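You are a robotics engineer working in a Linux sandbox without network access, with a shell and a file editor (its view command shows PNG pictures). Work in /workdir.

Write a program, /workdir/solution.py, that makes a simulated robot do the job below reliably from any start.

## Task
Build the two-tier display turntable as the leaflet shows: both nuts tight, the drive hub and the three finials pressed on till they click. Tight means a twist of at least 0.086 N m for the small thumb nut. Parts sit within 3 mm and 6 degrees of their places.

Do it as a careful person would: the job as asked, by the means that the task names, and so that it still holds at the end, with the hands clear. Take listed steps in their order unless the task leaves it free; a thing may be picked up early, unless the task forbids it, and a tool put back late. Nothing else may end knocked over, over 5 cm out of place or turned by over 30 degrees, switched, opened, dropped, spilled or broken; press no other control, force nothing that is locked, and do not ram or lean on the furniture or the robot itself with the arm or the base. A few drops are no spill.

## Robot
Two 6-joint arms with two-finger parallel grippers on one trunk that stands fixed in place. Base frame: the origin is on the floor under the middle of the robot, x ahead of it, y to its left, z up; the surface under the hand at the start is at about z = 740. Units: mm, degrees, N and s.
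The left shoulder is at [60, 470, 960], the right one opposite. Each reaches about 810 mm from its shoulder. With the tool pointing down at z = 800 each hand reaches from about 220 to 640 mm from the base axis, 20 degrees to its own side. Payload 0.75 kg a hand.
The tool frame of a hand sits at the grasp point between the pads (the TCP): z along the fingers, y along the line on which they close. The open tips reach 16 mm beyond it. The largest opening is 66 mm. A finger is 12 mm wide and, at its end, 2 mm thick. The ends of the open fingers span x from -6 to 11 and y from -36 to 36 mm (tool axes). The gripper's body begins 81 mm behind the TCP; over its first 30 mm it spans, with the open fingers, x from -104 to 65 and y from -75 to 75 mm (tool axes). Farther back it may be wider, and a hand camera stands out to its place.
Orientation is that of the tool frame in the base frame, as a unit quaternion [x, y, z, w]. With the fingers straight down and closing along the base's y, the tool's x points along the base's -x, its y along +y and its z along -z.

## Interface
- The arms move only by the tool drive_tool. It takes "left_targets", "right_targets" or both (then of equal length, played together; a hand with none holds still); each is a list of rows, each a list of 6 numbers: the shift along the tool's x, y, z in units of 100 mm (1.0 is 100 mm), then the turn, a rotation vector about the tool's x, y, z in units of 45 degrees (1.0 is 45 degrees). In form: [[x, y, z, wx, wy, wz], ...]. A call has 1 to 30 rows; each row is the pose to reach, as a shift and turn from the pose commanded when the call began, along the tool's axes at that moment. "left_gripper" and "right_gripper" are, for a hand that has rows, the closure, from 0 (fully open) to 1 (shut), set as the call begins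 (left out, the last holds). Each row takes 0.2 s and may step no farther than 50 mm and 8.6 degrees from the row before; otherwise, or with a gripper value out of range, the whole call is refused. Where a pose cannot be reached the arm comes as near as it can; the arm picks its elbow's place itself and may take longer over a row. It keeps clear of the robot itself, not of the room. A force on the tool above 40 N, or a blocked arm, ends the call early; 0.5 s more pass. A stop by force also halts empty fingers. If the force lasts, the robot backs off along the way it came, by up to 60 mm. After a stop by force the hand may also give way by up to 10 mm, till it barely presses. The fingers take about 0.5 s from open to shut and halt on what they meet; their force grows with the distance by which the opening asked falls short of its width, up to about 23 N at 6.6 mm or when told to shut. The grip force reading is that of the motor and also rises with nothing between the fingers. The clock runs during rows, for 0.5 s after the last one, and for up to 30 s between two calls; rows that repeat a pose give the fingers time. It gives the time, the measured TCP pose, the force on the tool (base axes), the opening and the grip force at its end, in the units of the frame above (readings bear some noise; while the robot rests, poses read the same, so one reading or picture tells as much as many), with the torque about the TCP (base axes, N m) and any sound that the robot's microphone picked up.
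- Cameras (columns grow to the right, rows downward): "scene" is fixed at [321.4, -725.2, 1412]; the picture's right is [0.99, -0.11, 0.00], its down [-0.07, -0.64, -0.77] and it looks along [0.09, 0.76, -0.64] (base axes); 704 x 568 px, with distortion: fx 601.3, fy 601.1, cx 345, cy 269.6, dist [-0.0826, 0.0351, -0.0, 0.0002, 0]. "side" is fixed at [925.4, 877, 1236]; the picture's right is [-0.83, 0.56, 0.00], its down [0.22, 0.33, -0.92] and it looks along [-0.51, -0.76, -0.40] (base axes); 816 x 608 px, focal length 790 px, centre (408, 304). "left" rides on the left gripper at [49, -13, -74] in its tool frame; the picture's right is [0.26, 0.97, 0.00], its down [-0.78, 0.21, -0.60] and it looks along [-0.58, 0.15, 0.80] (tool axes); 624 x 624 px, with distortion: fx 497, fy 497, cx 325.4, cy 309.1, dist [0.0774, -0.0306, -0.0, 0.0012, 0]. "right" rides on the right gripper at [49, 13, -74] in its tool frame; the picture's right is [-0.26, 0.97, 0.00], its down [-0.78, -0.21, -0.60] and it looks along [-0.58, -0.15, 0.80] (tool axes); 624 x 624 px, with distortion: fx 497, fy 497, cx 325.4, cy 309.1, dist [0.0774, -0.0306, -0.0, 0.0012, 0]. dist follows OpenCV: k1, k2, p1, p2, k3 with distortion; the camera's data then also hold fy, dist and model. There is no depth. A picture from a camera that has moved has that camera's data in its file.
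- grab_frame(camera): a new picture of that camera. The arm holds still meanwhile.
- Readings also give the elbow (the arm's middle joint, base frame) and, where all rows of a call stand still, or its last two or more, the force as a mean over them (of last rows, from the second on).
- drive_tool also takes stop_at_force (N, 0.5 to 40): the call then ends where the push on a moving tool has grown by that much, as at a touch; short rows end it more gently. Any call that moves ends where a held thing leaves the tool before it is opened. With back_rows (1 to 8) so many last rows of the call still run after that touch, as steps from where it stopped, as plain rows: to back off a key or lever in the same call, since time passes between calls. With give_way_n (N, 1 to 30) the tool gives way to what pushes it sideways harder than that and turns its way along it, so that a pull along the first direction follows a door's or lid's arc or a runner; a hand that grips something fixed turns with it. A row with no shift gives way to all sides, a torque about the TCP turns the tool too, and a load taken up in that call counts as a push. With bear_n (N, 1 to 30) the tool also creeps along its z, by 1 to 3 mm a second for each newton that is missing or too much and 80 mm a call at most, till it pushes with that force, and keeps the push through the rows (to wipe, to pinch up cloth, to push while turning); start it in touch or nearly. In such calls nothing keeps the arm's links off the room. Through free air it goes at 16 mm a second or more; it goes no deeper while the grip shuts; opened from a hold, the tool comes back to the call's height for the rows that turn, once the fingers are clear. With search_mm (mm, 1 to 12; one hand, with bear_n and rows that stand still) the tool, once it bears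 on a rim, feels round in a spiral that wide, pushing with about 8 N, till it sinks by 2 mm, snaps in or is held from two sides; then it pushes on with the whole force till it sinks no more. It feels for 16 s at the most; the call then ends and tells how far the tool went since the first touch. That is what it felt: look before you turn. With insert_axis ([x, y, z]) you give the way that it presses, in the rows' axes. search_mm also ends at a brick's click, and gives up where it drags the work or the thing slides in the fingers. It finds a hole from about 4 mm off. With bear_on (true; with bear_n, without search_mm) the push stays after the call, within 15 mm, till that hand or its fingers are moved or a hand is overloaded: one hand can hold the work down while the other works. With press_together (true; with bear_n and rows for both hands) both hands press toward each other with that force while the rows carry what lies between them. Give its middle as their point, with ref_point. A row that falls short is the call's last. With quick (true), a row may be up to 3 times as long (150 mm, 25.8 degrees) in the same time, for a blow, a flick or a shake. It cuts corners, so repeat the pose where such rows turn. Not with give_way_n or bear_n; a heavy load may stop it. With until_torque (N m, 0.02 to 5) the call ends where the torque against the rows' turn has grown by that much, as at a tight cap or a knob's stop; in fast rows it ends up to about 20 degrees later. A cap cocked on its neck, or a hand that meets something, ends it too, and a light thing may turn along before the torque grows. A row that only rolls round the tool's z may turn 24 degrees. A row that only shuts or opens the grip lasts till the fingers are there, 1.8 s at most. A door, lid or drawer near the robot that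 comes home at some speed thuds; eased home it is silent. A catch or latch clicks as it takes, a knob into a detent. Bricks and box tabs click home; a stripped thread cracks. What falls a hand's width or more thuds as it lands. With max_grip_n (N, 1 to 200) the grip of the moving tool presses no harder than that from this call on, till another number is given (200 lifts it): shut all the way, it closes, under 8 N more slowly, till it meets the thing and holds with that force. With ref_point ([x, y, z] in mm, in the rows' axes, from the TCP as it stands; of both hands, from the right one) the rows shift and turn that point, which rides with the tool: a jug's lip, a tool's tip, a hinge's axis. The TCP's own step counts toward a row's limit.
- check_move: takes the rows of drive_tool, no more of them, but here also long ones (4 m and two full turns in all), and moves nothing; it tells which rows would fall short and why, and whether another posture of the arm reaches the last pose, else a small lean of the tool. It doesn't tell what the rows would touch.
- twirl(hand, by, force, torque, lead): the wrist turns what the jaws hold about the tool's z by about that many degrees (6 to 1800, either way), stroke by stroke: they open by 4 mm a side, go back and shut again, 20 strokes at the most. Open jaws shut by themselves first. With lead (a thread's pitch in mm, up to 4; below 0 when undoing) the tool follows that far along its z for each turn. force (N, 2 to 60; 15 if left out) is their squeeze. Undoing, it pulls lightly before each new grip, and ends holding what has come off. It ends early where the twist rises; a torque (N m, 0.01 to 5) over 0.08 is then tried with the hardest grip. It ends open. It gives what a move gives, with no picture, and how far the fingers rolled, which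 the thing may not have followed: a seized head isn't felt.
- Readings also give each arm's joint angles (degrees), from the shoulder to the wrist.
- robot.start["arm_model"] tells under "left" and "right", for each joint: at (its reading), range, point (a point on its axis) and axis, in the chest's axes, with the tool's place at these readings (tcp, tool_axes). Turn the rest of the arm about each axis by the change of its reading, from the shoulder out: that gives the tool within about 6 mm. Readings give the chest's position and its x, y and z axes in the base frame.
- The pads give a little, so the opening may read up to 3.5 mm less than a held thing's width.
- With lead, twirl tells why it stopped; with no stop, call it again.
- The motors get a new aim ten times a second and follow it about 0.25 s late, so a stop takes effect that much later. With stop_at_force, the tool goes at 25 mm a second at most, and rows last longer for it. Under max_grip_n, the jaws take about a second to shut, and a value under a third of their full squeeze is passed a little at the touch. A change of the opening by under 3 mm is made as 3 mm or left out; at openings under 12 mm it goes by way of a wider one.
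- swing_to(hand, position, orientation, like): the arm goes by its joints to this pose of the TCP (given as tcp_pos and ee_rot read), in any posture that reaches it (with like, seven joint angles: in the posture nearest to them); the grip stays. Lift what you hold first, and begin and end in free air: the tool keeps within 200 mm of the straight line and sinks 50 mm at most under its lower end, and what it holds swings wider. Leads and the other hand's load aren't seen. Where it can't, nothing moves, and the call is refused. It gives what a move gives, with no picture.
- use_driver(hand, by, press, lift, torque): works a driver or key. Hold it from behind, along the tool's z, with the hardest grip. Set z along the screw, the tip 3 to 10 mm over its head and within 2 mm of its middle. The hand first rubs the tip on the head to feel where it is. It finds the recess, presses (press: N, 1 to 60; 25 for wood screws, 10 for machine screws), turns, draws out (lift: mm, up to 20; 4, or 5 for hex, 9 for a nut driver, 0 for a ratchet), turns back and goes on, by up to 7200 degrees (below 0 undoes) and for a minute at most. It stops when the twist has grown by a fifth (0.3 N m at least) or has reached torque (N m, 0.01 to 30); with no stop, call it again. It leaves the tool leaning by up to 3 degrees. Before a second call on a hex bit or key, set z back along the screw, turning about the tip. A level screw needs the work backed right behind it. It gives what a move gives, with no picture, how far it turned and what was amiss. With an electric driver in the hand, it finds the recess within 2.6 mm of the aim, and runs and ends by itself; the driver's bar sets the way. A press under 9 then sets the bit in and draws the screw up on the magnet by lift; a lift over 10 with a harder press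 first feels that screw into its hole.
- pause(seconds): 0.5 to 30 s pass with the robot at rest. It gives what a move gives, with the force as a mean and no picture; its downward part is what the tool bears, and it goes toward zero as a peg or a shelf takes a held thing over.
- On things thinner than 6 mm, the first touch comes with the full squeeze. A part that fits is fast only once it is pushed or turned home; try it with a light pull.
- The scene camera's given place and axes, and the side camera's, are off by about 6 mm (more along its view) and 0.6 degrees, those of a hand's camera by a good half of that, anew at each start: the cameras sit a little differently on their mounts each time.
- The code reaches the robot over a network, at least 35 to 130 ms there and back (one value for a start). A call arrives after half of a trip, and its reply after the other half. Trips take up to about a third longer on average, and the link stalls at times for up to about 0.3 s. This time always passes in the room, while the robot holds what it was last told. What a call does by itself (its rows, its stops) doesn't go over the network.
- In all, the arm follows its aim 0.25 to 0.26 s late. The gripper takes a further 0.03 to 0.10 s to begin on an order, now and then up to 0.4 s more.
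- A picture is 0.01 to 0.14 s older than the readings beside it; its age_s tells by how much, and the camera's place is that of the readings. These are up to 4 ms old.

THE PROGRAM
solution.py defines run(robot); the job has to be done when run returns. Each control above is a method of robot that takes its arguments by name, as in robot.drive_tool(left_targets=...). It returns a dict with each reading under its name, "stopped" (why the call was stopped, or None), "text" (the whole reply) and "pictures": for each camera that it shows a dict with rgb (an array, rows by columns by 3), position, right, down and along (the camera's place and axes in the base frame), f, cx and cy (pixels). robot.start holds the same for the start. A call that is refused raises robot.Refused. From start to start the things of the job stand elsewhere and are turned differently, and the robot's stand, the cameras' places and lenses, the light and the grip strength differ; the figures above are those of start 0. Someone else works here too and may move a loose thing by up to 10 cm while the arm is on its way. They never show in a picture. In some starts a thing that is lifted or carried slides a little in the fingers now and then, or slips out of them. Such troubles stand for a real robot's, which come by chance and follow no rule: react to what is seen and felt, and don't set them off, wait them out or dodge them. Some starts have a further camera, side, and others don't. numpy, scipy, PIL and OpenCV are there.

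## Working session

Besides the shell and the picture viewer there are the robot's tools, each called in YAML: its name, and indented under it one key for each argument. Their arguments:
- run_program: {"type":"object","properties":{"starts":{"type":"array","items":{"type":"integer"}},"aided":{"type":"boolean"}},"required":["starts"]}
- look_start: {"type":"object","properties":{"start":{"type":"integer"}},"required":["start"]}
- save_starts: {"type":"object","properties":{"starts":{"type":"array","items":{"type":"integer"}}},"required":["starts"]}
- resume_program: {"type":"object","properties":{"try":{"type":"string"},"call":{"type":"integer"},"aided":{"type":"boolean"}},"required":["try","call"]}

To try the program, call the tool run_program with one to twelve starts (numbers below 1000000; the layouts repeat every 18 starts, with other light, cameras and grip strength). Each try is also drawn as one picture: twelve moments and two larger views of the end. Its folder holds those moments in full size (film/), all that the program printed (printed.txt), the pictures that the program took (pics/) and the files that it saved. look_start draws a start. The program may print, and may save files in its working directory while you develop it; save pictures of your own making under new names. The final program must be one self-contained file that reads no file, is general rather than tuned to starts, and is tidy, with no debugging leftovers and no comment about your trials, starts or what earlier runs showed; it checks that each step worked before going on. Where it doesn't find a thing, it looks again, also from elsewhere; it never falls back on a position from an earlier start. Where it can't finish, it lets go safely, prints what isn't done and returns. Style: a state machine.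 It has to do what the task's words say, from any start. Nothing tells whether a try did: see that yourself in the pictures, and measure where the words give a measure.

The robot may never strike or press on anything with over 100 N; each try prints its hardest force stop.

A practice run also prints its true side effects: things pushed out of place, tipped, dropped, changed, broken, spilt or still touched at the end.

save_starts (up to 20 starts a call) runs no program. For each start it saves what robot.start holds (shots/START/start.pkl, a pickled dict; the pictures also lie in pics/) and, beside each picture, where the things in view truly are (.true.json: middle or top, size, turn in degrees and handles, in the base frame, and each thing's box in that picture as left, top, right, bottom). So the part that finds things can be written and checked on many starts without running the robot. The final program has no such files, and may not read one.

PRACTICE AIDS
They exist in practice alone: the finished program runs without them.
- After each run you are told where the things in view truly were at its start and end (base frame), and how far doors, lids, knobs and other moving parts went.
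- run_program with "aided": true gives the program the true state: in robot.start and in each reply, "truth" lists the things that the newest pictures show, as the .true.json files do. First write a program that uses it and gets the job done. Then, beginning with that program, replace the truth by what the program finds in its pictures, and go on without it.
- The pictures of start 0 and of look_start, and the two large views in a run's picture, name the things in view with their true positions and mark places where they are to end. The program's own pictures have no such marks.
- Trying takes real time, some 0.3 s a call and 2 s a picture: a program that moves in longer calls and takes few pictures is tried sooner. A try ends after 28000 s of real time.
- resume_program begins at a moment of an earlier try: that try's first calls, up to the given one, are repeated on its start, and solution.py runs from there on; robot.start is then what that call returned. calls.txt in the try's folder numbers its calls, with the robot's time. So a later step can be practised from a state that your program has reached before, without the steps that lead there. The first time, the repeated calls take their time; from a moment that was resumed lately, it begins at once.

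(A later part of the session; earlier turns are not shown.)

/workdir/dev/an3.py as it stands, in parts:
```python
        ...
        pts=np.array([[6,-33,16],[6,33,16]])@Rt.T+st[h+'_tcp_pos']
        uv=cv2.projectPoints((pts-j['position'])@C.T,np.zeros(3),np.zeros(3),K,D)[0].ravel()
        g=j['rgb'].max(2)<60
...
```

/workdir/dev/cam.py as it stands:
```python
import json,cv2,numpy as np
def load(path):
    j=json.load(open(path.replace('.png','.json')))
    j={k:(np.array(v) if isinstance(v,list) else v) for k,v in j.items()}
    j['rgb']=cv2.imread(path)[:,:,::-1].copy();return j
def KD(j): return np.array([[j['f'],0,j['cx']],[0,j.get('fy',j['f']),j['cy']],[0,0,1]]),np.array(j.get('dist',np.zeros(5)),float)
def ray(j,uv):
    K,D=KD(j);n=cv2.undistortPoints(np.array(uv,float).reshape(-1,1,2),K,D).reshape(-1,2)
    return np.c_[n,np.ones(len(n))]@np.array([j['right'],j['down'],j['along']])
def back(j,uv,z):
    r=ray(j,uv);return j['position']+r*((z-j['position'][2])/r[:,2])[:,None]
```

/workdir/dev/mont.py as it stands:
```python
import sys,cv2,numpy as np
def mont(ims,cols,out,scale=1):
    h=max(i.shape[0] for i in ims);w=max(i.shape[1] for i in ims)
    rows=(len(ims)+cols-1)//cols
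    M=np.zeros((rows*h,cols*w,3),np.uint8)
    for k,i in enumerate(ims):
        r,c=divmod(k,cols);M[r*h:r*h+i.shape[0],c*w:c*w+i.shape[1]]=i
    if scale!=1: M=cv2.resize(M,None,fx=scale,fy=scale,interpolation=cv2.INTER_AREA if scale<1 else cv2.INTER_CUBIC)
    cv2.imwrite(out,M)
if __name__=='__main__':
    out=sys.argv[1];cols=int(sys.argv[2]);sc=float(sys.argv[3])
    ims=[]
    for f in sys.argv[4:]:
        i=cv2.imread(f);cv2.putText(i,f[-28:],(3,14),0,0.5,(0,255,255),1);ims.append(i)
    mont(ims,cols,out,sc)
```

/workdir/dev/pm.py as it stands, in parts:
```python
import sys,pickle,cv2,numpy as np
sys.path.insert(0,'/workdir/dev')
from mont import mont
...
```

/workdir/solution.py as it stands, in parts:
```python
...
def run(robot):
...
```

```bash
mkdir -p /workdir/src; cd /workdir; cat > src/a_geom.py <<'E'
import cv2
import numpy as np
from scipy.spatial import ConvexHull
from scipy.spatial.transform import Rotation

# ---------------------------------------------------------------------------
# Poses are 4 x 4 matrices. Lengths are in mm, angles in degrees.
# ---------------------------------------------------------------------------

UP = np.array([0.0, 0.0, 1.0])


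def unit(v):
    v = np.asarray(v, float)
    return v / np.maximum(np.linalg.norm(v, axis=-1, keepdims=True), 1e-12)


def norm(v):
    return float(np.linalg.norm(v))


def wrap(angle, period=360.0):
    return (angle + period / 2) % period - period / 2


def heading(v):
    return float(np.degrees(np.arctan2(v[1], v[0])))


def angle_between(a, b):
    return float(np.degrees(np.arccos(np.clip(unit(a) @ unit(b), -1, 1))))


def shift(x=0.0, y=0.0, z=0.0):
    pose = np.eye(4)
    pose[:3, 3] = x, y, z
    return pose


def turn(vector):
    """The pose that turns by a rotation vector."""
    pose = np.eye(4)
    pose[:3, :3] = cv2.Rodrigues(np.radians(np.array(vector, float)))[0]
    return pose


def axis_turn(i, angle):
    c, s = np.cos(np.radians(angle)), np.sin(np.radians(angle))
    j, k = (i + 1) % 3, (i + 2) % 3
    pose = np.eye(4)
    pose[j, j], pose[j, k], pose[k, j], pose[k, k] = c, -s, s, c
    return pose


def rx(angle):
    return axis_turn(0, angle)


def ry(angle):
    return axis_turn(1, angle)


def rz(angle):
    return axis_turn(2, angle)


def inv(pose):
    out = np.eye(4)
    out[:3, :3] = pose[:3, :3].T
    out[:3, 3] = -pose[:3, :3].T @ pose[:3, 3]
    return out


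def apply(pose, points):
    return np.asarray(points, float) @ pose[:3, :3].T + pose[:3, 3]


def to_pose(twist):
    pose = turn(twist[3:6])
    pose[:3, 3] = twist[:3]
    return pose


def to_twist(pose):
    return np.r_[pose[:3, 3], Rotation.from_matrix(pose[:3, :3]).as_rotvec(degrees=True)]


def placed(pose, position):
    """The same orientation at another position."""
    out = pose.copy()
    out[:3, 3] = position
    return out


def blend(a, b, s):
    return a @ to_pose(s * to_twist(inv(a) @ b))


def swing(a, b):
    """The least turn that takes direction a to direction b."""
    axis = np.cross(unit(a), unit(b))
    if norm(axis) < 1e-9:
        axis = np.cross(unit(a), [0.6, 0.8, 0.01])
    return turn(unit(axis) * angle_between(a, b))
E
cat > src/b_shape.py <<'E'
from a_geom import *  # dev

# ---------------------------------------------------------------------------
# Shapes: convex solids that hide things, and edges that show in pictures
# ---------------------------------------------------------------------------


class Shape:
    """A union of convex solids with sampled edges."""

    def __init__(self, spacing=1.5):
        self.spacing = spacing
        self.solids, self.colours, self.lines, self.cones = [], [], [], []

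    def solid(self, corners, colour=None):
        self.solids.append(np.asarray(corners, float))
        self.colours.append(colour)

    def curve(self, points, tangents, crease=False):
        self.lines.append(np.c_[points, unit(tangents), np.full(len(points), crease)])

    def count(self, length):
        return max(1, int(round(length / self.spacing)))

    def line(self, a, b, crease=False):
        a, b = np.asarray(a, float), np.asarray(b, float)
        n = self.count(norm(b - a))
        s = (np.arange(n)[:, None] + 0.5) / n
        self.curve(a + s * (b - a), np.tile(b - a, (n, 1)), crease)

    def circle(self, r, z, at=np.eye(4), start=0.0, end=360.0):
        n = self.count(max(r, 3.5) * np.radians(end - start))
        a = np.radians(start + (end - start) * (np.arange(n) + 0.5) / n)
        c, s = np.cos(a), np.sin(a)
        self.curve(apply(at, np.c_[r * c, r * s, np.full(n, z)]), np.c_[-s, c, 0 * a] @ at[:3, :3].T)

    def prism(self, outline, z0, z1, colour=None, at=np.eye(4), edges=True):
        low, high = (apply(at, np.c_[outline, np.full(len(outline), z)]) for z in (z0, z1))
        self.solid(np.r_[low, high], colour)
        for i in range(len(low) if edges else 0):
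            for a, b in ((low[i - 1], low[i]), (high[i - 1], high[i]), (low[i], high[i])):
                self.line(a, b, True)

    def box(self, x0, x1, y0, y1, z0, z1, colour=None, at=np.eye(4), edges=True):
        self.prism([(x0, y0), (x1, y0), (x1, y1), (x0, y1)], z0, z1, colour, at, edges)

    def lathe(self, profile, colour=None, at=np.eye(4), rims=None):
        """A convex body of revolution from (radius, z) pairs; rims are those that show as circles."""
        sides = 12 if max(r for r, _ in profile) < 20 else 32
        a = np.arange(sides) * 2 * np.pi / sides
        rings = [np.c_[r * np.cos(a), r * np.sin(a), np.full(sides, z)] for r, z in profile]
        self.solid(apply(at, np.concatenate(rings)), colour)
        for i in range(len(profile)) if rims is None else rims:
            self.circle(*profile[i], at)
        for (r0, z0), (r1, z1) in zip(profile, profile[1:]):
            n = self.count(np.hypot(r1 - r0, z1 - z0))
            for s in (np.arange(n) + 0.5) / n:
                centre = apply(at, [0, 0, z0 + s * (z1 - z0)])
                self.cones.append(np.r_[centre, at[:3, 2], r0 + s * (r1 - r0), (r1 - r0) / (z1 - z0)])

    def close(self):
        """Works out the solids' faces and drops the edges that are buried or flush."""
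        faces = [np.unique(ConvexHull(s).equations.round(4), axis=0) for s in self.solids]
        self.faces = np.concatenate(faces).astype(np.float32)
        self.first = np.cumsum([0] + [len(f) for f in faces[:-1]])
        self.corners = np.concatenate(self.solids)
        self.centre = (self.corners.min(0) + self.corners.max(0)) / 2
        self.radius = np.linalg.norm(self.corners - self.centre, axis=1).max()
        self.cones = np.reshape(self.cones, (-1, 8))
        lines = np.concatenate(self.lines) if self.lines else np.zeros((0, 7))
        u = unit(np.cross(lines[:, 3:6], [0.31, 0.55, 0.77]))
        v = np.cross(lines[:, 3:6], u)
        probes = [lines[:, :3] + 0.2 * (u * np.cos(a) + v * np.sin(a)) for a in np.arange(12) * np.pi / 6]
        filled = sum((self.clearance(p) < 0).astype(int) for p in probes)
        self.kept = (lines[:, 6] == 0) | ((filled != 6) & (filled < 12))
        self.edges = lines[self.kept, :6]
        return self

    def clearance(self, points):
        """About how far each point lies outside the shape (below 0: inside)."""
        d = points @ self.faces[:, :3].T + self.faces[:, 3]
        return np.maximum.reduceat(d, self.first, axis=1).min(1)

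    def outline(self, eye):
        """Points and tangents of all edges, with the outlines of round solids as seen from eye."""
        centre, axis, r, slope = self.cones[:, :3], self.cones[:, 3:6], self.cones[:, 6], self.cones[:, 7]
        height = ((eye - centre) * axis).sum(1)
        aside = eye - centre - height[:, None] * axis
        cos = (r + slope * height) / np.maximum(np.linalg.norm(aside, axis=1), 1e-6)
        sin = np.sqrt(np.maximum(1 - cos**2, 0))
        parts, real = [self.edges], [np.ones(len(self.edges), bool)]
        for side in (-1, 1):
            out = unit(aside) * cos[:, None] + side * np.cross(axis, unit(aside)) * sin[:, None]
            parts.append(np.c_[centre + r[:, None] * out, unit(axis + slope[:, None] * out)])
            real.append(np.abs(cos) < 0.999)
        edges = np.concatenate(parts)
        return edges[:, :3], edges[:, 3:], np.concatenate(real)

    def cast(self, eye, rays, shrink=0.0):
        """For unit rays from eye: the distance to the first solid (inf: none) and that solid's number."""
        distance, which = np.full(len(rays), np.inf), np.zeros(len(rays), int)
        to_centre = self.centre - eye
        near = to_centre @ to_centre - (rays @ to_centre)**2 < self.radius**2
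        if near.any():
            slope = rays[near].astype(np.float32) @ self.faces[:, :3].T
            slope[slope == 0] = 1e-9
            t = -(self.faces[:, :3] @ eye + self.faces[:, 3] + shrink).astype(np.float32) / slope
            enter = np.maximum.reduceat(np.where(slope < 0, t, -np.inf), self.first, axis=1)
            leave = np.minimum.reduceat(np.where(slope > 0, t, np.inf), self.first, axis=1)
            enter[(enter >= leave) | (leave <= 0)] = np.inf
            distance[near], which[near] = enter.min(1), enter.argmin(1)
        return distance, which
E
cat > src/c_view.py <<'E'
from b_shape import *  # dev

# ---------------------------------------------------------------------------
# Pictures, and fitting shapes to their edges
# ---------------------------------------------------------------------------

OPPONENT = np.float32([[1 / 3, 1 / 3, 1 / 3], [0.9, -0.9, 0], [0.45, 0.45, -0.9]])


def sample(image, uv):
    """Bilinear samples of an image at an array (n, m, 2) of pixels."""
    return cv2.remap(image, np.ascontiguousarray(uv, np.float32), None, cv2.INTER_LINEAR,
                     borderMode=cv2.BORDER_REPLICATE)


class View:
    """An undistorted picture with the camera's pose and the things that may hide others in it."""

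    def __init__(self, picture, pose=None, balance=np.ones(3)):
        self.f, self.middle = picture['f'], np.array([picture['cx'], picture['cy']], float)
        lens = np.array([[self.f, 0, picture['cx']], [0, picture.get('fy', self.f), picture['cy']], [0, 0, 1]])
        pinhole = lens.copy()
        pinhole[1, 1] = self.f
        self.size = np.array(picture['rgb'].shape[1::-1])
        maps = cv2.initUndistortRectifyMap(lens, np.array(picture.get('dist', np.zeros(5)), float), None,
                                           pinhole, tuple(self.size), cv2.CV_32FC1)
        rgb = cv2.remap(np.float32(picture['rgb']), *maps, cv2.INTER_CUBIC, borderMode=cv2.BORDER_REPLICATE)
        self.valid = cv2.erode(np.uint8((maps[0] > 0) & (maps[0] < self.size[0] - 1) & (maps[1] > 0)
                                        & (maps[1] < self.size[1] - 1)), np.ones((7, 7)), borderValue=0)
        self.rgb = cv2.GaussianBlur(np.clip(rgb, 0, 255), (0, 0), 0.6)
        self.balance = np.float32(balance)
        self.lab = cv2.transform(self.rgb, OPPONENT)
        self.given = np.eye(4)
        self.given[:3] = np.c_[picture['right'], picture['down'], picture['along'], picture['position']]
        self.given = to_pose(to_twist(self.given))
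        self.pose = self.given if pose is None else pose
        self.blockers, self.maps = [], {}

    def project(self, points):
        local = apply(inv(self.pose), points)
        return self.middle + self.f * local[..., :2] / np.maximum(local[..., 2:], 1e-3)

    def rays(self, uv):
        uv = np.asarray(uv, float)
        flat = np.concatenate([(uv - self.middle) / self.f, np.ones(uv.shape[:-1] + (1,))], -1)
        return unit(flat) @ self.pose[:3, :3].T

    def on_level(self, uv, z):
        rays = self.rays(uv)
        return self.pose[:3, 3] + rays * (z - self.pose[2, 3]) / np.minimum(rays[..., 2:], -1e-3)

    def shows(self, uv):
        pixel = np.clip(np.round(uv), 0, self.size - 1).astype(int)
        return self.valid[pixel[..., 1], pixel[..., 0]] > 0

    def colour(self, name):
        """How much each pixel looks like the named colour, from 0 to 1."""
        if name not in self.maps:
            self.maps[name] = np.float32(colour_likeness(name, self.rgb * self.balance))
        return self.maps[name]

    def depth(self, rays, things, margin=0.0):
        """The distance along each ray to the nearest of some (shape, pose) pairs."""
        nearest = np.full(len(rays), np.inf)
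        for shape, pose in things:
            eye = apply(inv(pose), self.pose[:3, 3])
            nearest = np.minimum(nearest, shape.cast(eye, rays @ pose[:3, :3], -margin)[0])
        return nearest

    def sees(self, points, others=()):
        offset = np.atleast_2d(points) - self.pose[:3, 3]
        clear = self.depth(unit(offset), self.blockers + list(others)) > np.linalg.norm(offset, axis=1)
        return clear & self.shows(self.project(np.atleast_2d(points)))

    def edges(self, shape, pose, others=(), margin=0.8):
        """The visible edge samples of a shape: points, tangents, and the colours left and right of them."""
        eye = apply(inv(pose), self.pose[:3, 3])
        points, tangents, keep = shape.outline(eye)
        rays, reach = unit(points - eye), np.linalg.norm(points - eye, axis=1)
        aside = np.cross(rays, tangents)
        keep &= (np.linalg.norm(aside, axis=1) > 0.25) & self.shows(self.project(apply(pose, points)))
        index = np.flatnonzero(keep)
        index = index[shape.cast(eye, rays[index], 0.06)[0] > reach[index] - 0.1]
        hidden = self.depth(rays[index] @ pose[:3, :3].T, self.blockers + list(others), margin)
        index = index[hidden > reach[index] + 0.5]
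        names = np.array(shape.colours + [None], object)
        sides = []
        for side in (-1, 1):
            step = side * unit(aside[index]) * (2.0 / self.f + 0.25 / reach[index, None])
            distance, which = shape.cast(eye, unit(rays[index] + step))
            sides.append(names[np.where(np.isfinite(distance), which, -1)])
        return Edges(points[index], tangents[index], sides, index)

    def locate(self, edges, pose):
        """Pixels of edge samples, and the edges' normals there."""
        points = apply(pose, edges.points)
        uv = self.project(points)
        along = unit(self.project(points + 0.1 * edges.tangents @ pose[:3, :3].T) - uv)
        return uv, np.c_[-along[:, 1], along[:, 0]]

    def profiles(self, edges, uv, normal, reach):
        """Edge strength and quality along each normal, at whole pixels from -reach to reach."""
        steps = np.arange(-reach - 3, reach + 4)
        grid = uv[:, None] + steps[:, None] * normal[:, None]
        along = normal[:, None, ::-1] * [1.3, -1.3]
        lab = (sample(self.lab, grid) + sample(self.lab, grid + along) + sample(self.lab, grid - along)) / 3
        strength = np.linalg.norm(lab[:, 4:-2] - lab[:, 2:-4], axis=2)
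        contrast = strength / (lab[:, 3:-3, 0] + 30)
        quality = contrast**2 / (contrast**2 + 0.07**2)
        for name, sign in edges.signs.items():
            rows = sign != 0
            like = sample(self.colour(name), grid[rows])
            rise = (like[:, 6:] - like[:, :-6]) * sign[rows, None]
            quality[rows] *= 0.25 + 0.75 * np.clip(rise * 1.6, 0, 1)
        return strength, quality

    def match(self, edges, pose, spread):
        """For each sample the best edge near it: its pixel, the normal and how good it is."""
        uv, normal = self.locate(edges, pose)
        reach = int(np.ceil(2.5 * spread)) + 1
        strength, quality = self.profiles(edges, uv, normal, reach)
        before, here, after = strength[:, :-2], strength[:, 1:-1], strength[:, 2:]
        peak = (here >= before) & (here > after)
        offset = np.arange(1 - reach, reach) + peak * 0.5 * (after - before) / np.maximum(
            2 * here - before - after, 1e-6)
        quality = quality[:, 1:-1] * peak
        best = (np.arange(len(uv)), np.argmax(quality * np.exp(-0.5 * (offset / spread)**2), axis=1))
        return uv + offset[best][:, None] * normal, normal, quality[best]

    def fit(self, shape, pose, sigma, spreads=(4, 2, 1.2), others=(), prior=None):
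        """Refines a shape's pose. sigma is the doubt about the prior pose, along and about the shape's axes."""
        prior = pose if prior is None else prior
        stiffness = np.diag(1 / np.square(np.array(sigma, float)))
        result = Fit(pose, 0.0, 0, stiffness)
        for i, spread in enumerate(spreads):
            if i in (0, len(spreads) - 1):
                edges = self.edges(shape, pose, others)
            if len(edges.points) < 8:
                return result
            target, normal, quality = self.match(edges, pose, spread)
            for _ in range(4):
                in_camera = inv(self.pose) @ pose
                x = apply(in_camera, edges.points)
                miss = ((target - self.middle - self.f * x[:, :2] / x[:, 2:]) * normal).sum(1)
                push = np.c_[normal, -(normal * x[:, :2]).sum(1) / x[:, 2]] * self.f / x[:, 2:] @ in_camera[:3, :3]
                rows = np.c_[push, np.radians(np.cross(edges.points, push))]
                weight = quality / (1 + (miss / (0.5 * spread))**2)**2
                scale = 2.0 / (1 + weight.sum() / 60)
                information = scale * (rows.T * weight) @ rows + stiffness
                pull = scale * rows.T @ (weight * miss) - stiffness @ to_twist(inv(prior) @ pose)
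                pose = pose @ to_pose(np.linalg.solve(information, pull))
        score = float(np.mean(quality * np.exp(-0.5 * (miss / 0.9)**2)))
        return Fit(pose, score, len(miss), information)


class Edges:
    """Edge samples of a shape in its own frame; signs tell on which side a colour lies."""

    def __init__(self, points, tangents, sides, index):
        self.points, self.tangents, self.index = points, tangents, index
        self.signs = {name: (sides[1] == name).astype(int) - (sides[0] == name)
                      for name in set(np.r_[sides[0], sides[1]]) if name}
        self.signs = {name: sign for name, sign in self.signs.items() if sign.any()}


class Fit:
    """A fitted pose, the share of its edges that were found, their number, and the pose's information."""

    def __init__(self, pose, score, count, information):
        self.pose, self.score, self.count, self.information = pose, score, count, information


def ramp(x, low, high):
    return np.clip((x - low) / (high - low), 0, 1)


def colour_likeness(name, rgb):
    r, g, b = (rgb[..., i] + 4 for i in range(3))
    if name == 'blue':
        return ramp(b / r, 1.25, 1.7)
    if name == 'green':
        return ramp(g / np.maximum(r, b), 1.12, 1.4)
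    if name == 'red':
        return ramp(r / g, 1.6, 2.2) * ramp(b / g, 0.65, 0.8)
    if name == 'orange':
        return ramp(r / g, 1.5, 1.85) * ramp(b / g, 0.75, 0.6)
    if name == 'brass':
        return ramp(b / g, 0.68, 0.5) * ramp(r / g, 1.7, 1.5)
    if name == 'black':
        return ramp(np.maximum(r, g), 95, 55)
    if name == 'grey':
        return ramp(b / r, 0.8, 0.97)
    raise KeyError(name)
E
cat > dev/d.py <<'E'
import sys;sys.path.insert(0,'/workdir/src');sys.path.insert(0,'/workdir/dev')
import pickle,glob,time,json
from c_view import *
from mont import mont
np.set_printoptions(suppress=True,linewidth=200,precision=2)
def pk(f): return pickle.load(open(f,'rb'))
def draw(v,things,sc=1,crop=None,gam=0.8,text=None):
    im=(255*(np.clip(v.rgb,0,255)/255)**gam).astype(np.uint8)[:,:,::-1].copy()
    x0,y0=0,0
    if crop is not None:
        cx,cy,r=[int(a) for a in crop];x0,y0=cx-r,cy-r
        im=cv2.copyMakeBorder(im,1000,1000,1000,1000,0)[1000+y0:1000+y0+2*r,1000+x0:1000+x0+2*r]
    im=cv2.resize(im,None,fx=sc,fy=sc,interpolation=cv2.INTER_CUBIC)
    for k,(s,p) in enumerate(things):
        e=v.edges(s,p,[t for i,t in enumerate(things) if i!=k and t[0] is not s and False])
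        uv=(v.project(apply(p,e.points))-[x0,y0]+0.5)*sc-0.5
        for u in uv: cv2.circle(im,(int(u[0]*16),int(u[1]*16)),12,[(0,0,255),(0,255,0),(255,0,255),(255,255,0)][k%4],-1,cv2.LINE_AA,4)
    if text: cv2.putText(im,text,(3,14),0,0.5,(0,255,255),1)
    return im
E
cat > dev/fing.py <<'E'
from d import *
from scipy.optimize import least_squares
def mount(h):
    s=1 if h=='left' else -1
    M=np.eye(4);a=unit([-49,13*s,73.7]);r=unit([13*s,49,0]);M[:3]=np.c_[r,np.cross(a,r),a,[48.7,-13*s,-73.3]];return M
def fm(p):
    # tip near inner, tip far inner, tip near outer, far inner base, outer near base
    A=[p[0],p[1],16];B=[p[2],p[3],p[4]];A2=[p[5],p[6],p[7]];B2=[p[8],p[9],-40];C=[p[10],p[11],-15]
    return np.array([A,B,A2,B2,C])
def pts(p,side,w):
    V=fm(p)*[1,side,1]+[0,side*w/2,0];out=[];T=[]
    for a,b,n in((0,1,10),(1,3,40),(2,4,25),(0,2,2)):
        s=(np.arange(n)[:,None]+0.7)/(n+0.4);out.append(V[a]+s*(V[b]-V[a]));T.append(np.tile(unit(V[b]-V[a]),(n,1)))
    return np.concatenate(out),np.concatenate(T)
if __name__=='__main__':
    Vs=[]
    for h in('left','right'):
        for k in range(5):
            j=pk(f'runs/007_start1/fing_{h}_{k}.pkl');Vs.append((h,j['read'][h+'_grip_width'],View(j,mount(h))))
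    # initial from clicked corners
    C={0:[(175.2,173.2),(172.3,218),(168,170.5),(494,252.5),(473.3,290),(500,253.5)],4:[(293.2,202.5),(283.5,250),(288,200.5),(389.5,227.5),(374.3,265),(395,228.5)],
       5:[(180.6,241.5),(198.6,278),(175,242.5),(485,166.5),(487.3,210.5),(492,164.3)],9:[(280,218),(293.6,256),(274,219),(371.5,195),(380,237),(377,193)]}
    x=np.r_[[3,0,-3,0,16,3,1.2,16,-20,0,20,8],np.zeros(12)]
    def cam(x,h): return to_pose(np.r_[x[12:15] if h=='left' else x[18:21],0,0,0])@mount(h)@to_pose(np.r_[0,0,0,x[15:18] if h=='left' else x[21:24]])
    def prior(x): return np.r_[x[12:15]/3.5,x[18:21]/3.5,x[15:18]/0.35,x[21:24]/0.35]
    import cam as cm
    def r0(x):
        r=[]
        for i,c in C.items():
            h,w,v=Vs[i];v.pose=cam(x,h);V=fm(x)[:3]
            j=pk(f'runs/007_start1/fing_left_0.pkl') if i==0 and not hasattr(r0,'j') else r0.j;r0.j=j
            K,D=cm.KD(j);u=cv2.undistortPoints(np.array(c,float)[:,None],K,D,P=K)[:,0]
            r.append((v.project(np.r_[V*[1,-1,1]-[0,w/2,0],V+[0,w/2,0]])-u).ravel())
        return np.r_[np.concatenate(r),prior(x),x[8:12]-[-20,0,20,8]]
    s=least_squares(r0,x);x=s.x;print(x,np.abs(s.fun).max())
    for spread in(40,20,10,4,2,1.2,1.2):
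        M=[]
        for h,w,v in Vs:
            v.pose=cam(x,h)
            for side in(-1,1):
                P,T=pts(x,side,w);e=Edges(P,T,[np.array([None]*len(P))]*2,None)
                sg=np.r_[np.ones(50),-np.ones(25),-np.ones(2)]*side
                uv,n=v.locate(e,np.eye(4))
                d=sample(v.lab,np.stack([uv-3*n,uv+3*n],1))[:,:,0]
                if spread==1.2 and w>60: print(h,side,np.sign(d[:,0]-d[:,1])[[3,20,60,76]])
                v.maps['black']=np.float32(ramp(v.rgb.max(2),110,70))
                e.signs={'black':sg*-1}
                t,n,q=v.match(e,np.eye(4),spread);M.append((t,n,q*v.shows(uv)))
        def r(x):
            out=[];k=0
            for h,w,v in Vs:
                v.pose=cam(x,h)
                for side in(-1,1):
                    t,n,q=M[k];k+=1;out.append(((v.project(pts(x,side,w)[0])-t)*n).sum(1)*q)
            return np.r_[np.concatenate(out),prior(x)*0.5]
        s=least_squares(r,x,loss='cauchy',f_scale=spread/3);x=s.x;print(spread,x,np.median(np.abs(s.fun)))
    ims=[]
    for i in(0,2,4,5,7,9):
        h,w,v=Vs[i];v.pose=cam(x,h);im=draw(v,[])
        for side in(-1,1):
            for u in v.project(pts(x,side,w)[0]): cv2.circle(im,(int(u[0]),int(u[1])),1,(0,0,255))
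        ims.append(im)
    mont(ims,3,'dev/v/a.png',0.8)
E
python3 dev/fing.py
```

```text
[  8.89   0.04  -0.82  -0.14  16.01   9.05   1.27  15.89 -20.     0.    20.     8.    -0.79  -0.85  -3.8   -0.03   0.02  -0.03   0.79  -1.92  -9.68  -0.12  -0.08  -0.24] 3.9334863978630494
40 [  7.68   0.48  -2.82   0.71  17.01   7.01   1.99  18.09 -24.5    6.31  13.79  20.21  -0.5   -2.3   -6.27  -0.45   0.49  -0.09   0.51  -3.24 -11.98   0.02   0.67  -0.29] 0.7158752368531398
20 [  8.27   0.21  -2.24   0.45  17.34   8.     1.77  17.13 -25.16   6.61  13.59  13.79  -0.85  -2.07  -5.36  -0.2    0.49   0.07   0.85  -3.56 -10.5   -0.08   0.87  -0.58] 0.6753560503484725
10 [  8.71   0.12  -1.45   0.12  16.51   8.38   1.75  16.87 -25.1    6.59  13.71  15.6   -0.8   -2.04  -4.73  -0.17   0.57   0.14   0.79  -2.67 -10.51   0.     0.4   -0.48] 0.4454091048911044
4 [  8.91   0.02  -0.87  -0.12  15.97   8.72   1.59  16.57 -23.49   5.76  13.96  15.57  -1.05  -1.74  -4.34   0.03   0.53   0.13   1.05  -1.04  -9.95  -0.35  -0.38  -0.39] 0.14507944393584382
2 [  8.94   0.01  -0.83  -0.13  15.96   8.76   1.57  16.56 -23.33   5.7   14.    15.53  -1.05  -1.72  -4.32   0.04   0.53   0.12   1.05  -0.97  -9.92  -0.36  -0.43  -0.37] 0.10090455467564582
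left -1 [ 1.  1. -1. -1.]
left 1 [-1. -1.  1.  1.]
right -1 [ 1.  1. -1. -1.]
right 1 [-1. -1.  1.  1.]
1.2 [  8.92   0.01  -0.84  -0.14  15.95   8.74   1.56  16.57 -23.33   5.7   13.99  15.53  -1.06  -1.72  -4.31   0.03   0.53   0.12   1.05  -0.96  -9.9   -0.37  -0.43  -0.37] 0.09953286147934229
left -1 [ 1.  1. -1. -1.]
left 1 [-1. -1.  1.  1.]
right -1 [ 1.  1. -1. -1.]
right 1 [-1. -1.  1.  1.]
1.2 [  8.92   0.01  -0.84  -0.14  15.95   8.75   1.56  16.56 -23.32   5.7   13.99  15.52  -1.05  -1.72  -4.31   0.03   0.53   0.12   1.05  -0.96  -9.91  -0.37  -0.43  -0.37] 0.1004017318982103
```

View /workdir/dev/v/a.png

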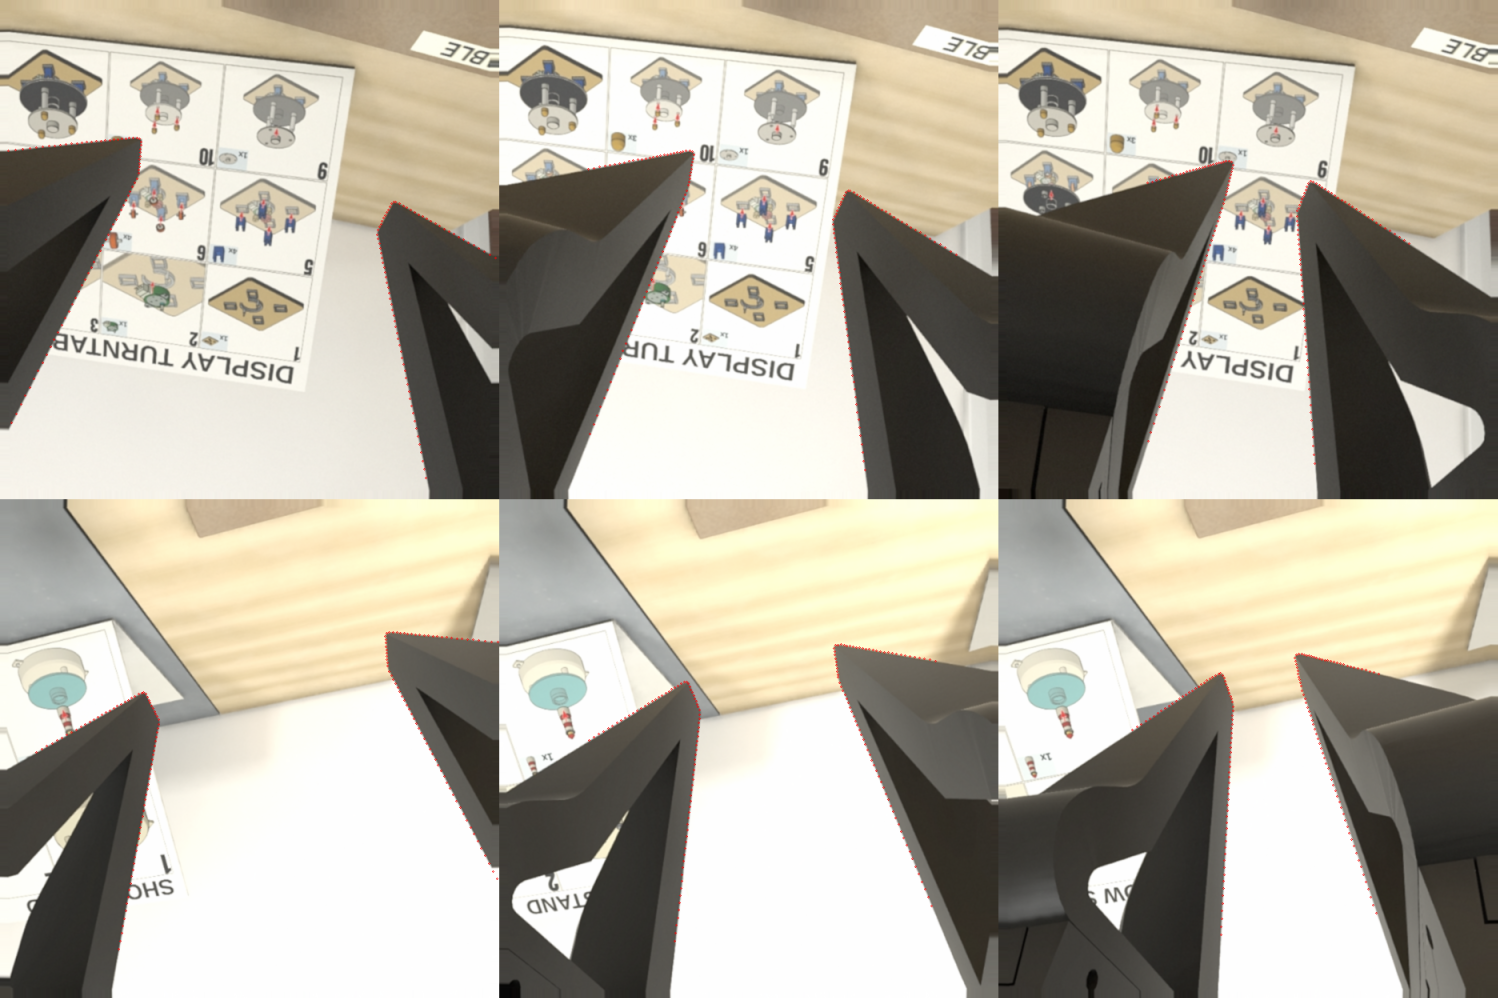

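```bash
cd /workdir; cat > dev/fing2.py <<'E'
from fing import *
import cam as cm
x=np.array([8.92,0.01,-0.84,-0.14,15.95,8.75,1.56,16.56,-23.32,5.7,13.99,15.52])
def shape(w):
    s=Shape()
    for side in(-1,1):
        P,T=pts(x,side,w);s.curve(P,T)
        V=fm(x);V=np.r_[V,[[-0.8,1.5,16],[-23,20,-40],[24,5.7,-40],[18,26,-40]]]
        s.solid(V*[1,side,1]+[0,side*w/2,0],'black')
    return s.close()
res={'left':[],'right':[]}
for f in sorted(glob.glob('shots/*/start.pkl')):
    st=pk(f)
    for h in res:
        v=View(st['pictures'][h],mount(h));s=shape(st[h+'_grip_width'])
        t=time.time();F=v.fit(s,np.eye(4),[4,4,4,.4,.4,.4],spreads=(30,20,12,6,3,1.5,1.2))
        res[h].append(to_twist(inv(F.pose)));print(f,h,res[h][-1],round(F.score,2),F.count,round(time.time()-t,2))
for h in res: print(np.median(res[h],0),np.mean(res[h],0),np.std(res[h],0))
print(np.sqrt(np.diag(np.linalg.inv(F.information))))
# knuckle
j=pk('runs/007_start1/fing_left_0.pkl');K,D=cm.KD(j)
v=View(j,to_pose(np.r_[-1.05,-1.72,-4.31,0,0,0])@mount('left')@to_pose(np.r_[0,0,0,.03,.53,.12]))
for obs in ([((153,305),-15),((228,318),-10)],[((578,400),15),((510,395),10),((480,385),5)]):
    A=np.zeros((3,3));b=np.zeros(3)
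    for uv,y in obs:
        r=v.rays(cv2.undistortPoints(np.array([[uv]],float),K,D,P=K)[0,0]);o=v.pose[:3,3]-[0,y,0];Q=np.eye(3)-np.outer(r,r);A+=Q;b+=Q@o
    print(np.linalg.solve(A,b))
E
python3 dev/fing2.py | tail -32
```

```text
shots/19/start.pkl right [-2.2   1.09 -9.36  0.55  0.1   0.25] 0.96 126 0.02
shots/2/start.pkl left [-1.04  1.03 -1.56 -0.99 -0.12 -0.16] 0.92 129 0.01
shots/2/start.pkl right [-2.46 -2.61 -4.59  0.55 -0.4   0.14] 0.96 115 0.02
shots/20/start.pkl left [-0.6   1.04 -7.98 -0.58 -0.15 -0.3 ] 0.96 131 0.02
shots/20/start.pkl right [  0.18   1.35 -10.32   0.79  -0.07   0.14] 0.95 130 0.02
shots/21/start.pkl left [-5.78  4.46 -4.54 -1.   -0.21  0.13] 0.96 117 0.02
shots/21/start.pkl right [-1.15 -2.51 -7.17  0.72 -0.16 -0.08] 0.97 119 0.02
shots/3/start.pkl left [-1.4  -2.46 -4.57 -0.69 -0.44 -0.18] 0.97 132 0.02
shots/3/start.pkl right [ 2.73  1.01 -8.23  0.49 -0.44  0.49] 0.96 150 0.02
shots/36/start.pkl left [-8.36  4.51  2.36 -0.52 -0.26 -0.22] 0.96 101 0.02
shots/36/start.pkl right [-8.19 -1.5  -1.09  0.51 -0.41  0.25] 0.96 112 0.02
shots/39/start.pkl left [ 1.07  2.57 -2.89 -0.68 -0.14 -0.11] 0.96 143 0.02
shots/39/start.pkl right [-6.19 -1.78  2.52  0.44 -0.24 -0.01] 0.95 107 0.02
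shots/4/start.pkl left [-1.79 -3.65 -2.67 -0.99 -0.24  0.03] 0.94 132 0.02
shots/4/start.pkl right [-2.69 -3.54 -5.41  0.54 -0.47 -0.04] 0.96 114 0.02
shots/5/start.pkl left [-3.51  3.1  -0.23 -0.89 -0.62  0.08] 0.91 119 0.02
shots/5/start.pkl right [-0.88  2.71 -7.24  0.8  -0.03  0.11] 0.98 129 0.02
shots/54321/start.pkl left [-1.23  3.57 -7.29 -0.49 -0.27 -0.39] 0.93 126 0.02
shots/54321/start.pkl right [ 1.46  2.73 -8.71  0.57 -0.23 -0.14] 0.97 137 0.01
shots/6/start.pkl left [-3.29  0.28 -6.12 -0.75 -0.33 -0.21] 0.97 129 0.02
shots/6/start.pkl right [-0.91 -3.01  0.77  0.62 -0.16 -0.17] 0.96 130 0.02
shots/7/start.pkl left [ 3.69  2.7  -8.7  -0.9  -0.12 -0.15] 0.85 150 0.02
shots/7/start.pkl right [-7.76  2.91  1.82  0.51 -0.32  0.34] 0.95 118 0.02
shots/8/start.pkl left [  1.09   1.79 -10.02  -0.76  -0.44   0.04] 0.92 153 0.02
shots/8/start.pkl right [ 0.48 -1.19 -6.84  0.61 -0.18  0.26] 0.97 130 0.02
shots/9/start.pkl left [-7.82  1.24 -3.38 -0.56 -0.57  0.12] 0.98 122 0.02
shots/9/start.pkl right [-3.5   0.89 -0.02  0.44 -0.21  0.14] 0.94 116 0.02
[-2.24  1.14 -2.71 -0.69 -0.22 -0.15] [-2.42  0.93 -2.74 -0.69 -0.24 -0.12] [2.76 2.33 3.44 0.21 0.18 0.16]
[-2.04 -1.19 -4.47  0.57 -0.24  0.13] [-1.91 -0.56 -4.3   0.57 -0.25  0.12] [3.36 2.23 4.16 0.17 0.17 0.2 ]
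[0.04 0.05 0.13 0.13 0.14 0.12]
[ 26.58  -5.78 -49.56]
[ 21.25   1.27 -44.36]
```

```bash
cd /workdir; sed -i 's/a=unit(\[-49,13\*s,73.7\]);r=unit(\[13\*s,49,0\])/a=unit([-0.577,0.1525*s,0.8025]);r=unit([0.1525*s,0.577,0])/' dev/fing.py; python3 dev/fing.py | tail -1
python3 - <<'E'
import subprocess,re
o=subprocess.run('python3 dev/fing.py | tail -1',shell=True,capture_output=True,text=True).stdout
x=[float(a) for a in re.search(r'\[(.*)\]',o).group(1).split()]
s=open('dev/fing2.py').read()
s=re.sub(r'x=np.array\(\[.*\]\)\n',f'x=np.array({x[:12]})\n',s,1)
s=s.replace('-1.05,-1.72,-4.31',','.join(map(str,x[12:15]))).replace('.03,.53,.12',','.join(map(str,x[15:18])))
open('dev/fing2.py','w').write(s)
E
python3 dev/fing2.py | tail -5
```

```text
1.2 [  4.07  -0.04  -4.3   -0.13  15.78   2.81 -14.17  20.61 -24.44   5.62  14.9  -25.5   -1.11  -1.63  -2.67   0.15   0.07  -0.19   1.11  -1.02  -8.28  -0.2   -0.01  -0.04] 0.08563826914287297
[-1.42  0.09 -0.27  0.01 -0.01 -0.  ] [-0.97 -0.01  0.13  0.   -0.01 -0.  ] [2.93 4.29 2.05 0.03 0.04 0.03]
[ 0.15 -0.29  0.18  0.   -0.   -0.  ] [ 0.37 -2.36  0.9   0.   -0.01 -0.  ] [4.09 4.41 2.59 0.02 0.04 0.02]
[0.99 0.21 1.63 0.37 0.37 0.37]
[ 25.52  -5.73 -48.7 ]
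[ 19.95   1.34 -43.66]<stdin>:5: DeprecationWarning: 'count' is passed as positional argument
```

```bash
cd /workdir; sed -i 's/x=np.r_\[\[3,0,-3,0,16,3,1.2,16,-20,0,20,8\],np.zeros(12)\]/x=np.r_[[6,0,-4,0,16,6,1.5,16.5,-25,5.7,12,15.5],np.zeros(12)]/; s/x\[8:12\]-\[-20,0,20,8\]/x[8:12]-[-25,5.7,12,15.5]/; s/for spread in(40,20,10,4,2,1.2,1.2)/for spread in(15,10,4,2,1.2,1.2)/' dev/fing.py; python3 - <<'E'
import subprocess,re
o=subprocess.run('python3 dev/fing.py | tail -1',shell=True,capture_output=True,text=True).stdout
print(o)
x=[float(a) for a in re.search(r'\[(.*)\]',o).group(1).split()]
s=open('dev/fing2.py').read()
s=re.sub(r'x=np.array\(\[.*\]\)\n',f'x=np.array({x[:12]})\n',s,count=1)
open('dev/fing2.py','w').write(s)
E
python3 dev/fing2.py | tail -5
```

```text
1.2 [  5.45   0.01  -4.3   -0.14  15.6    5.26   1.56  16.56 -24.34   5.58  11.68  15.62  -1.16  -1.72  -2.85   0.14   0.12  -0.23   1.16  -0.95  -8.36  -0.26  -0.03  -0.02] 0.10208215158447981

[-2.5   0.5  -1.13 -0.19 -0.23 -0.22] [-2.61  0.29 -1.15 -0.17 -0.26 -0.2 ] [2.81 2.33 3.39 0.2  0.18 0.14]
[-2.09 -0.54 -2.85  0.07 -0.28  0.18] [-2.03  0.09 -2.68  0.07 -0.28  0.19] [3.44 2.22 4.1  0.17 0.16 0.16]
[0.05 0.06 0.13 0.13 0.15 0.15]
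[ 25.52  -5.73 -48.7 ]
[ 19.95   1.34 -43.66]
```

```bash
cd /workdir; cat >> dev/d.py <<'E'
def top(v,c,z,half,res):
    n=int(2*half*res);g=(np.arange(n)+0.5)/res-half
    X=np.stack(np.broadcast_arrays(c[0]-g[:,None],c[1]-g[None,:],z),-1)
    im=sample(v.rgb,v.project(X));im=(255*(np.clip(im,0,255)/255)**0.8).astype(np.uint8)[:,:,::-1].copy()
    for k in range(-int(half//10)*10,int(half)+1,10):
        u=int((half-k)*res);cv2.line(im,(u,0),(u,8 if k%50 else 16),(0,0,255));cv2.line(im,(0,u),(8 if k%50 else 16,u),(0,0,255))
    return im
E
python3 - <<'E'
import sys;sys.path.insert(0,'dev')
from d import *
ims=[]
for k in(3,7):
    v=View(pk(f'runs/007_start1/base_{k:02d}.pkl'));print(v.pose[:3,3])
    ims.append(top(v,[485,95],765,115,4))
mont(ims,2,'dev/v/a.png')
E
```

```text
[ 424.   183.2 1004.7]
[404.4 115.6 952.8]
```

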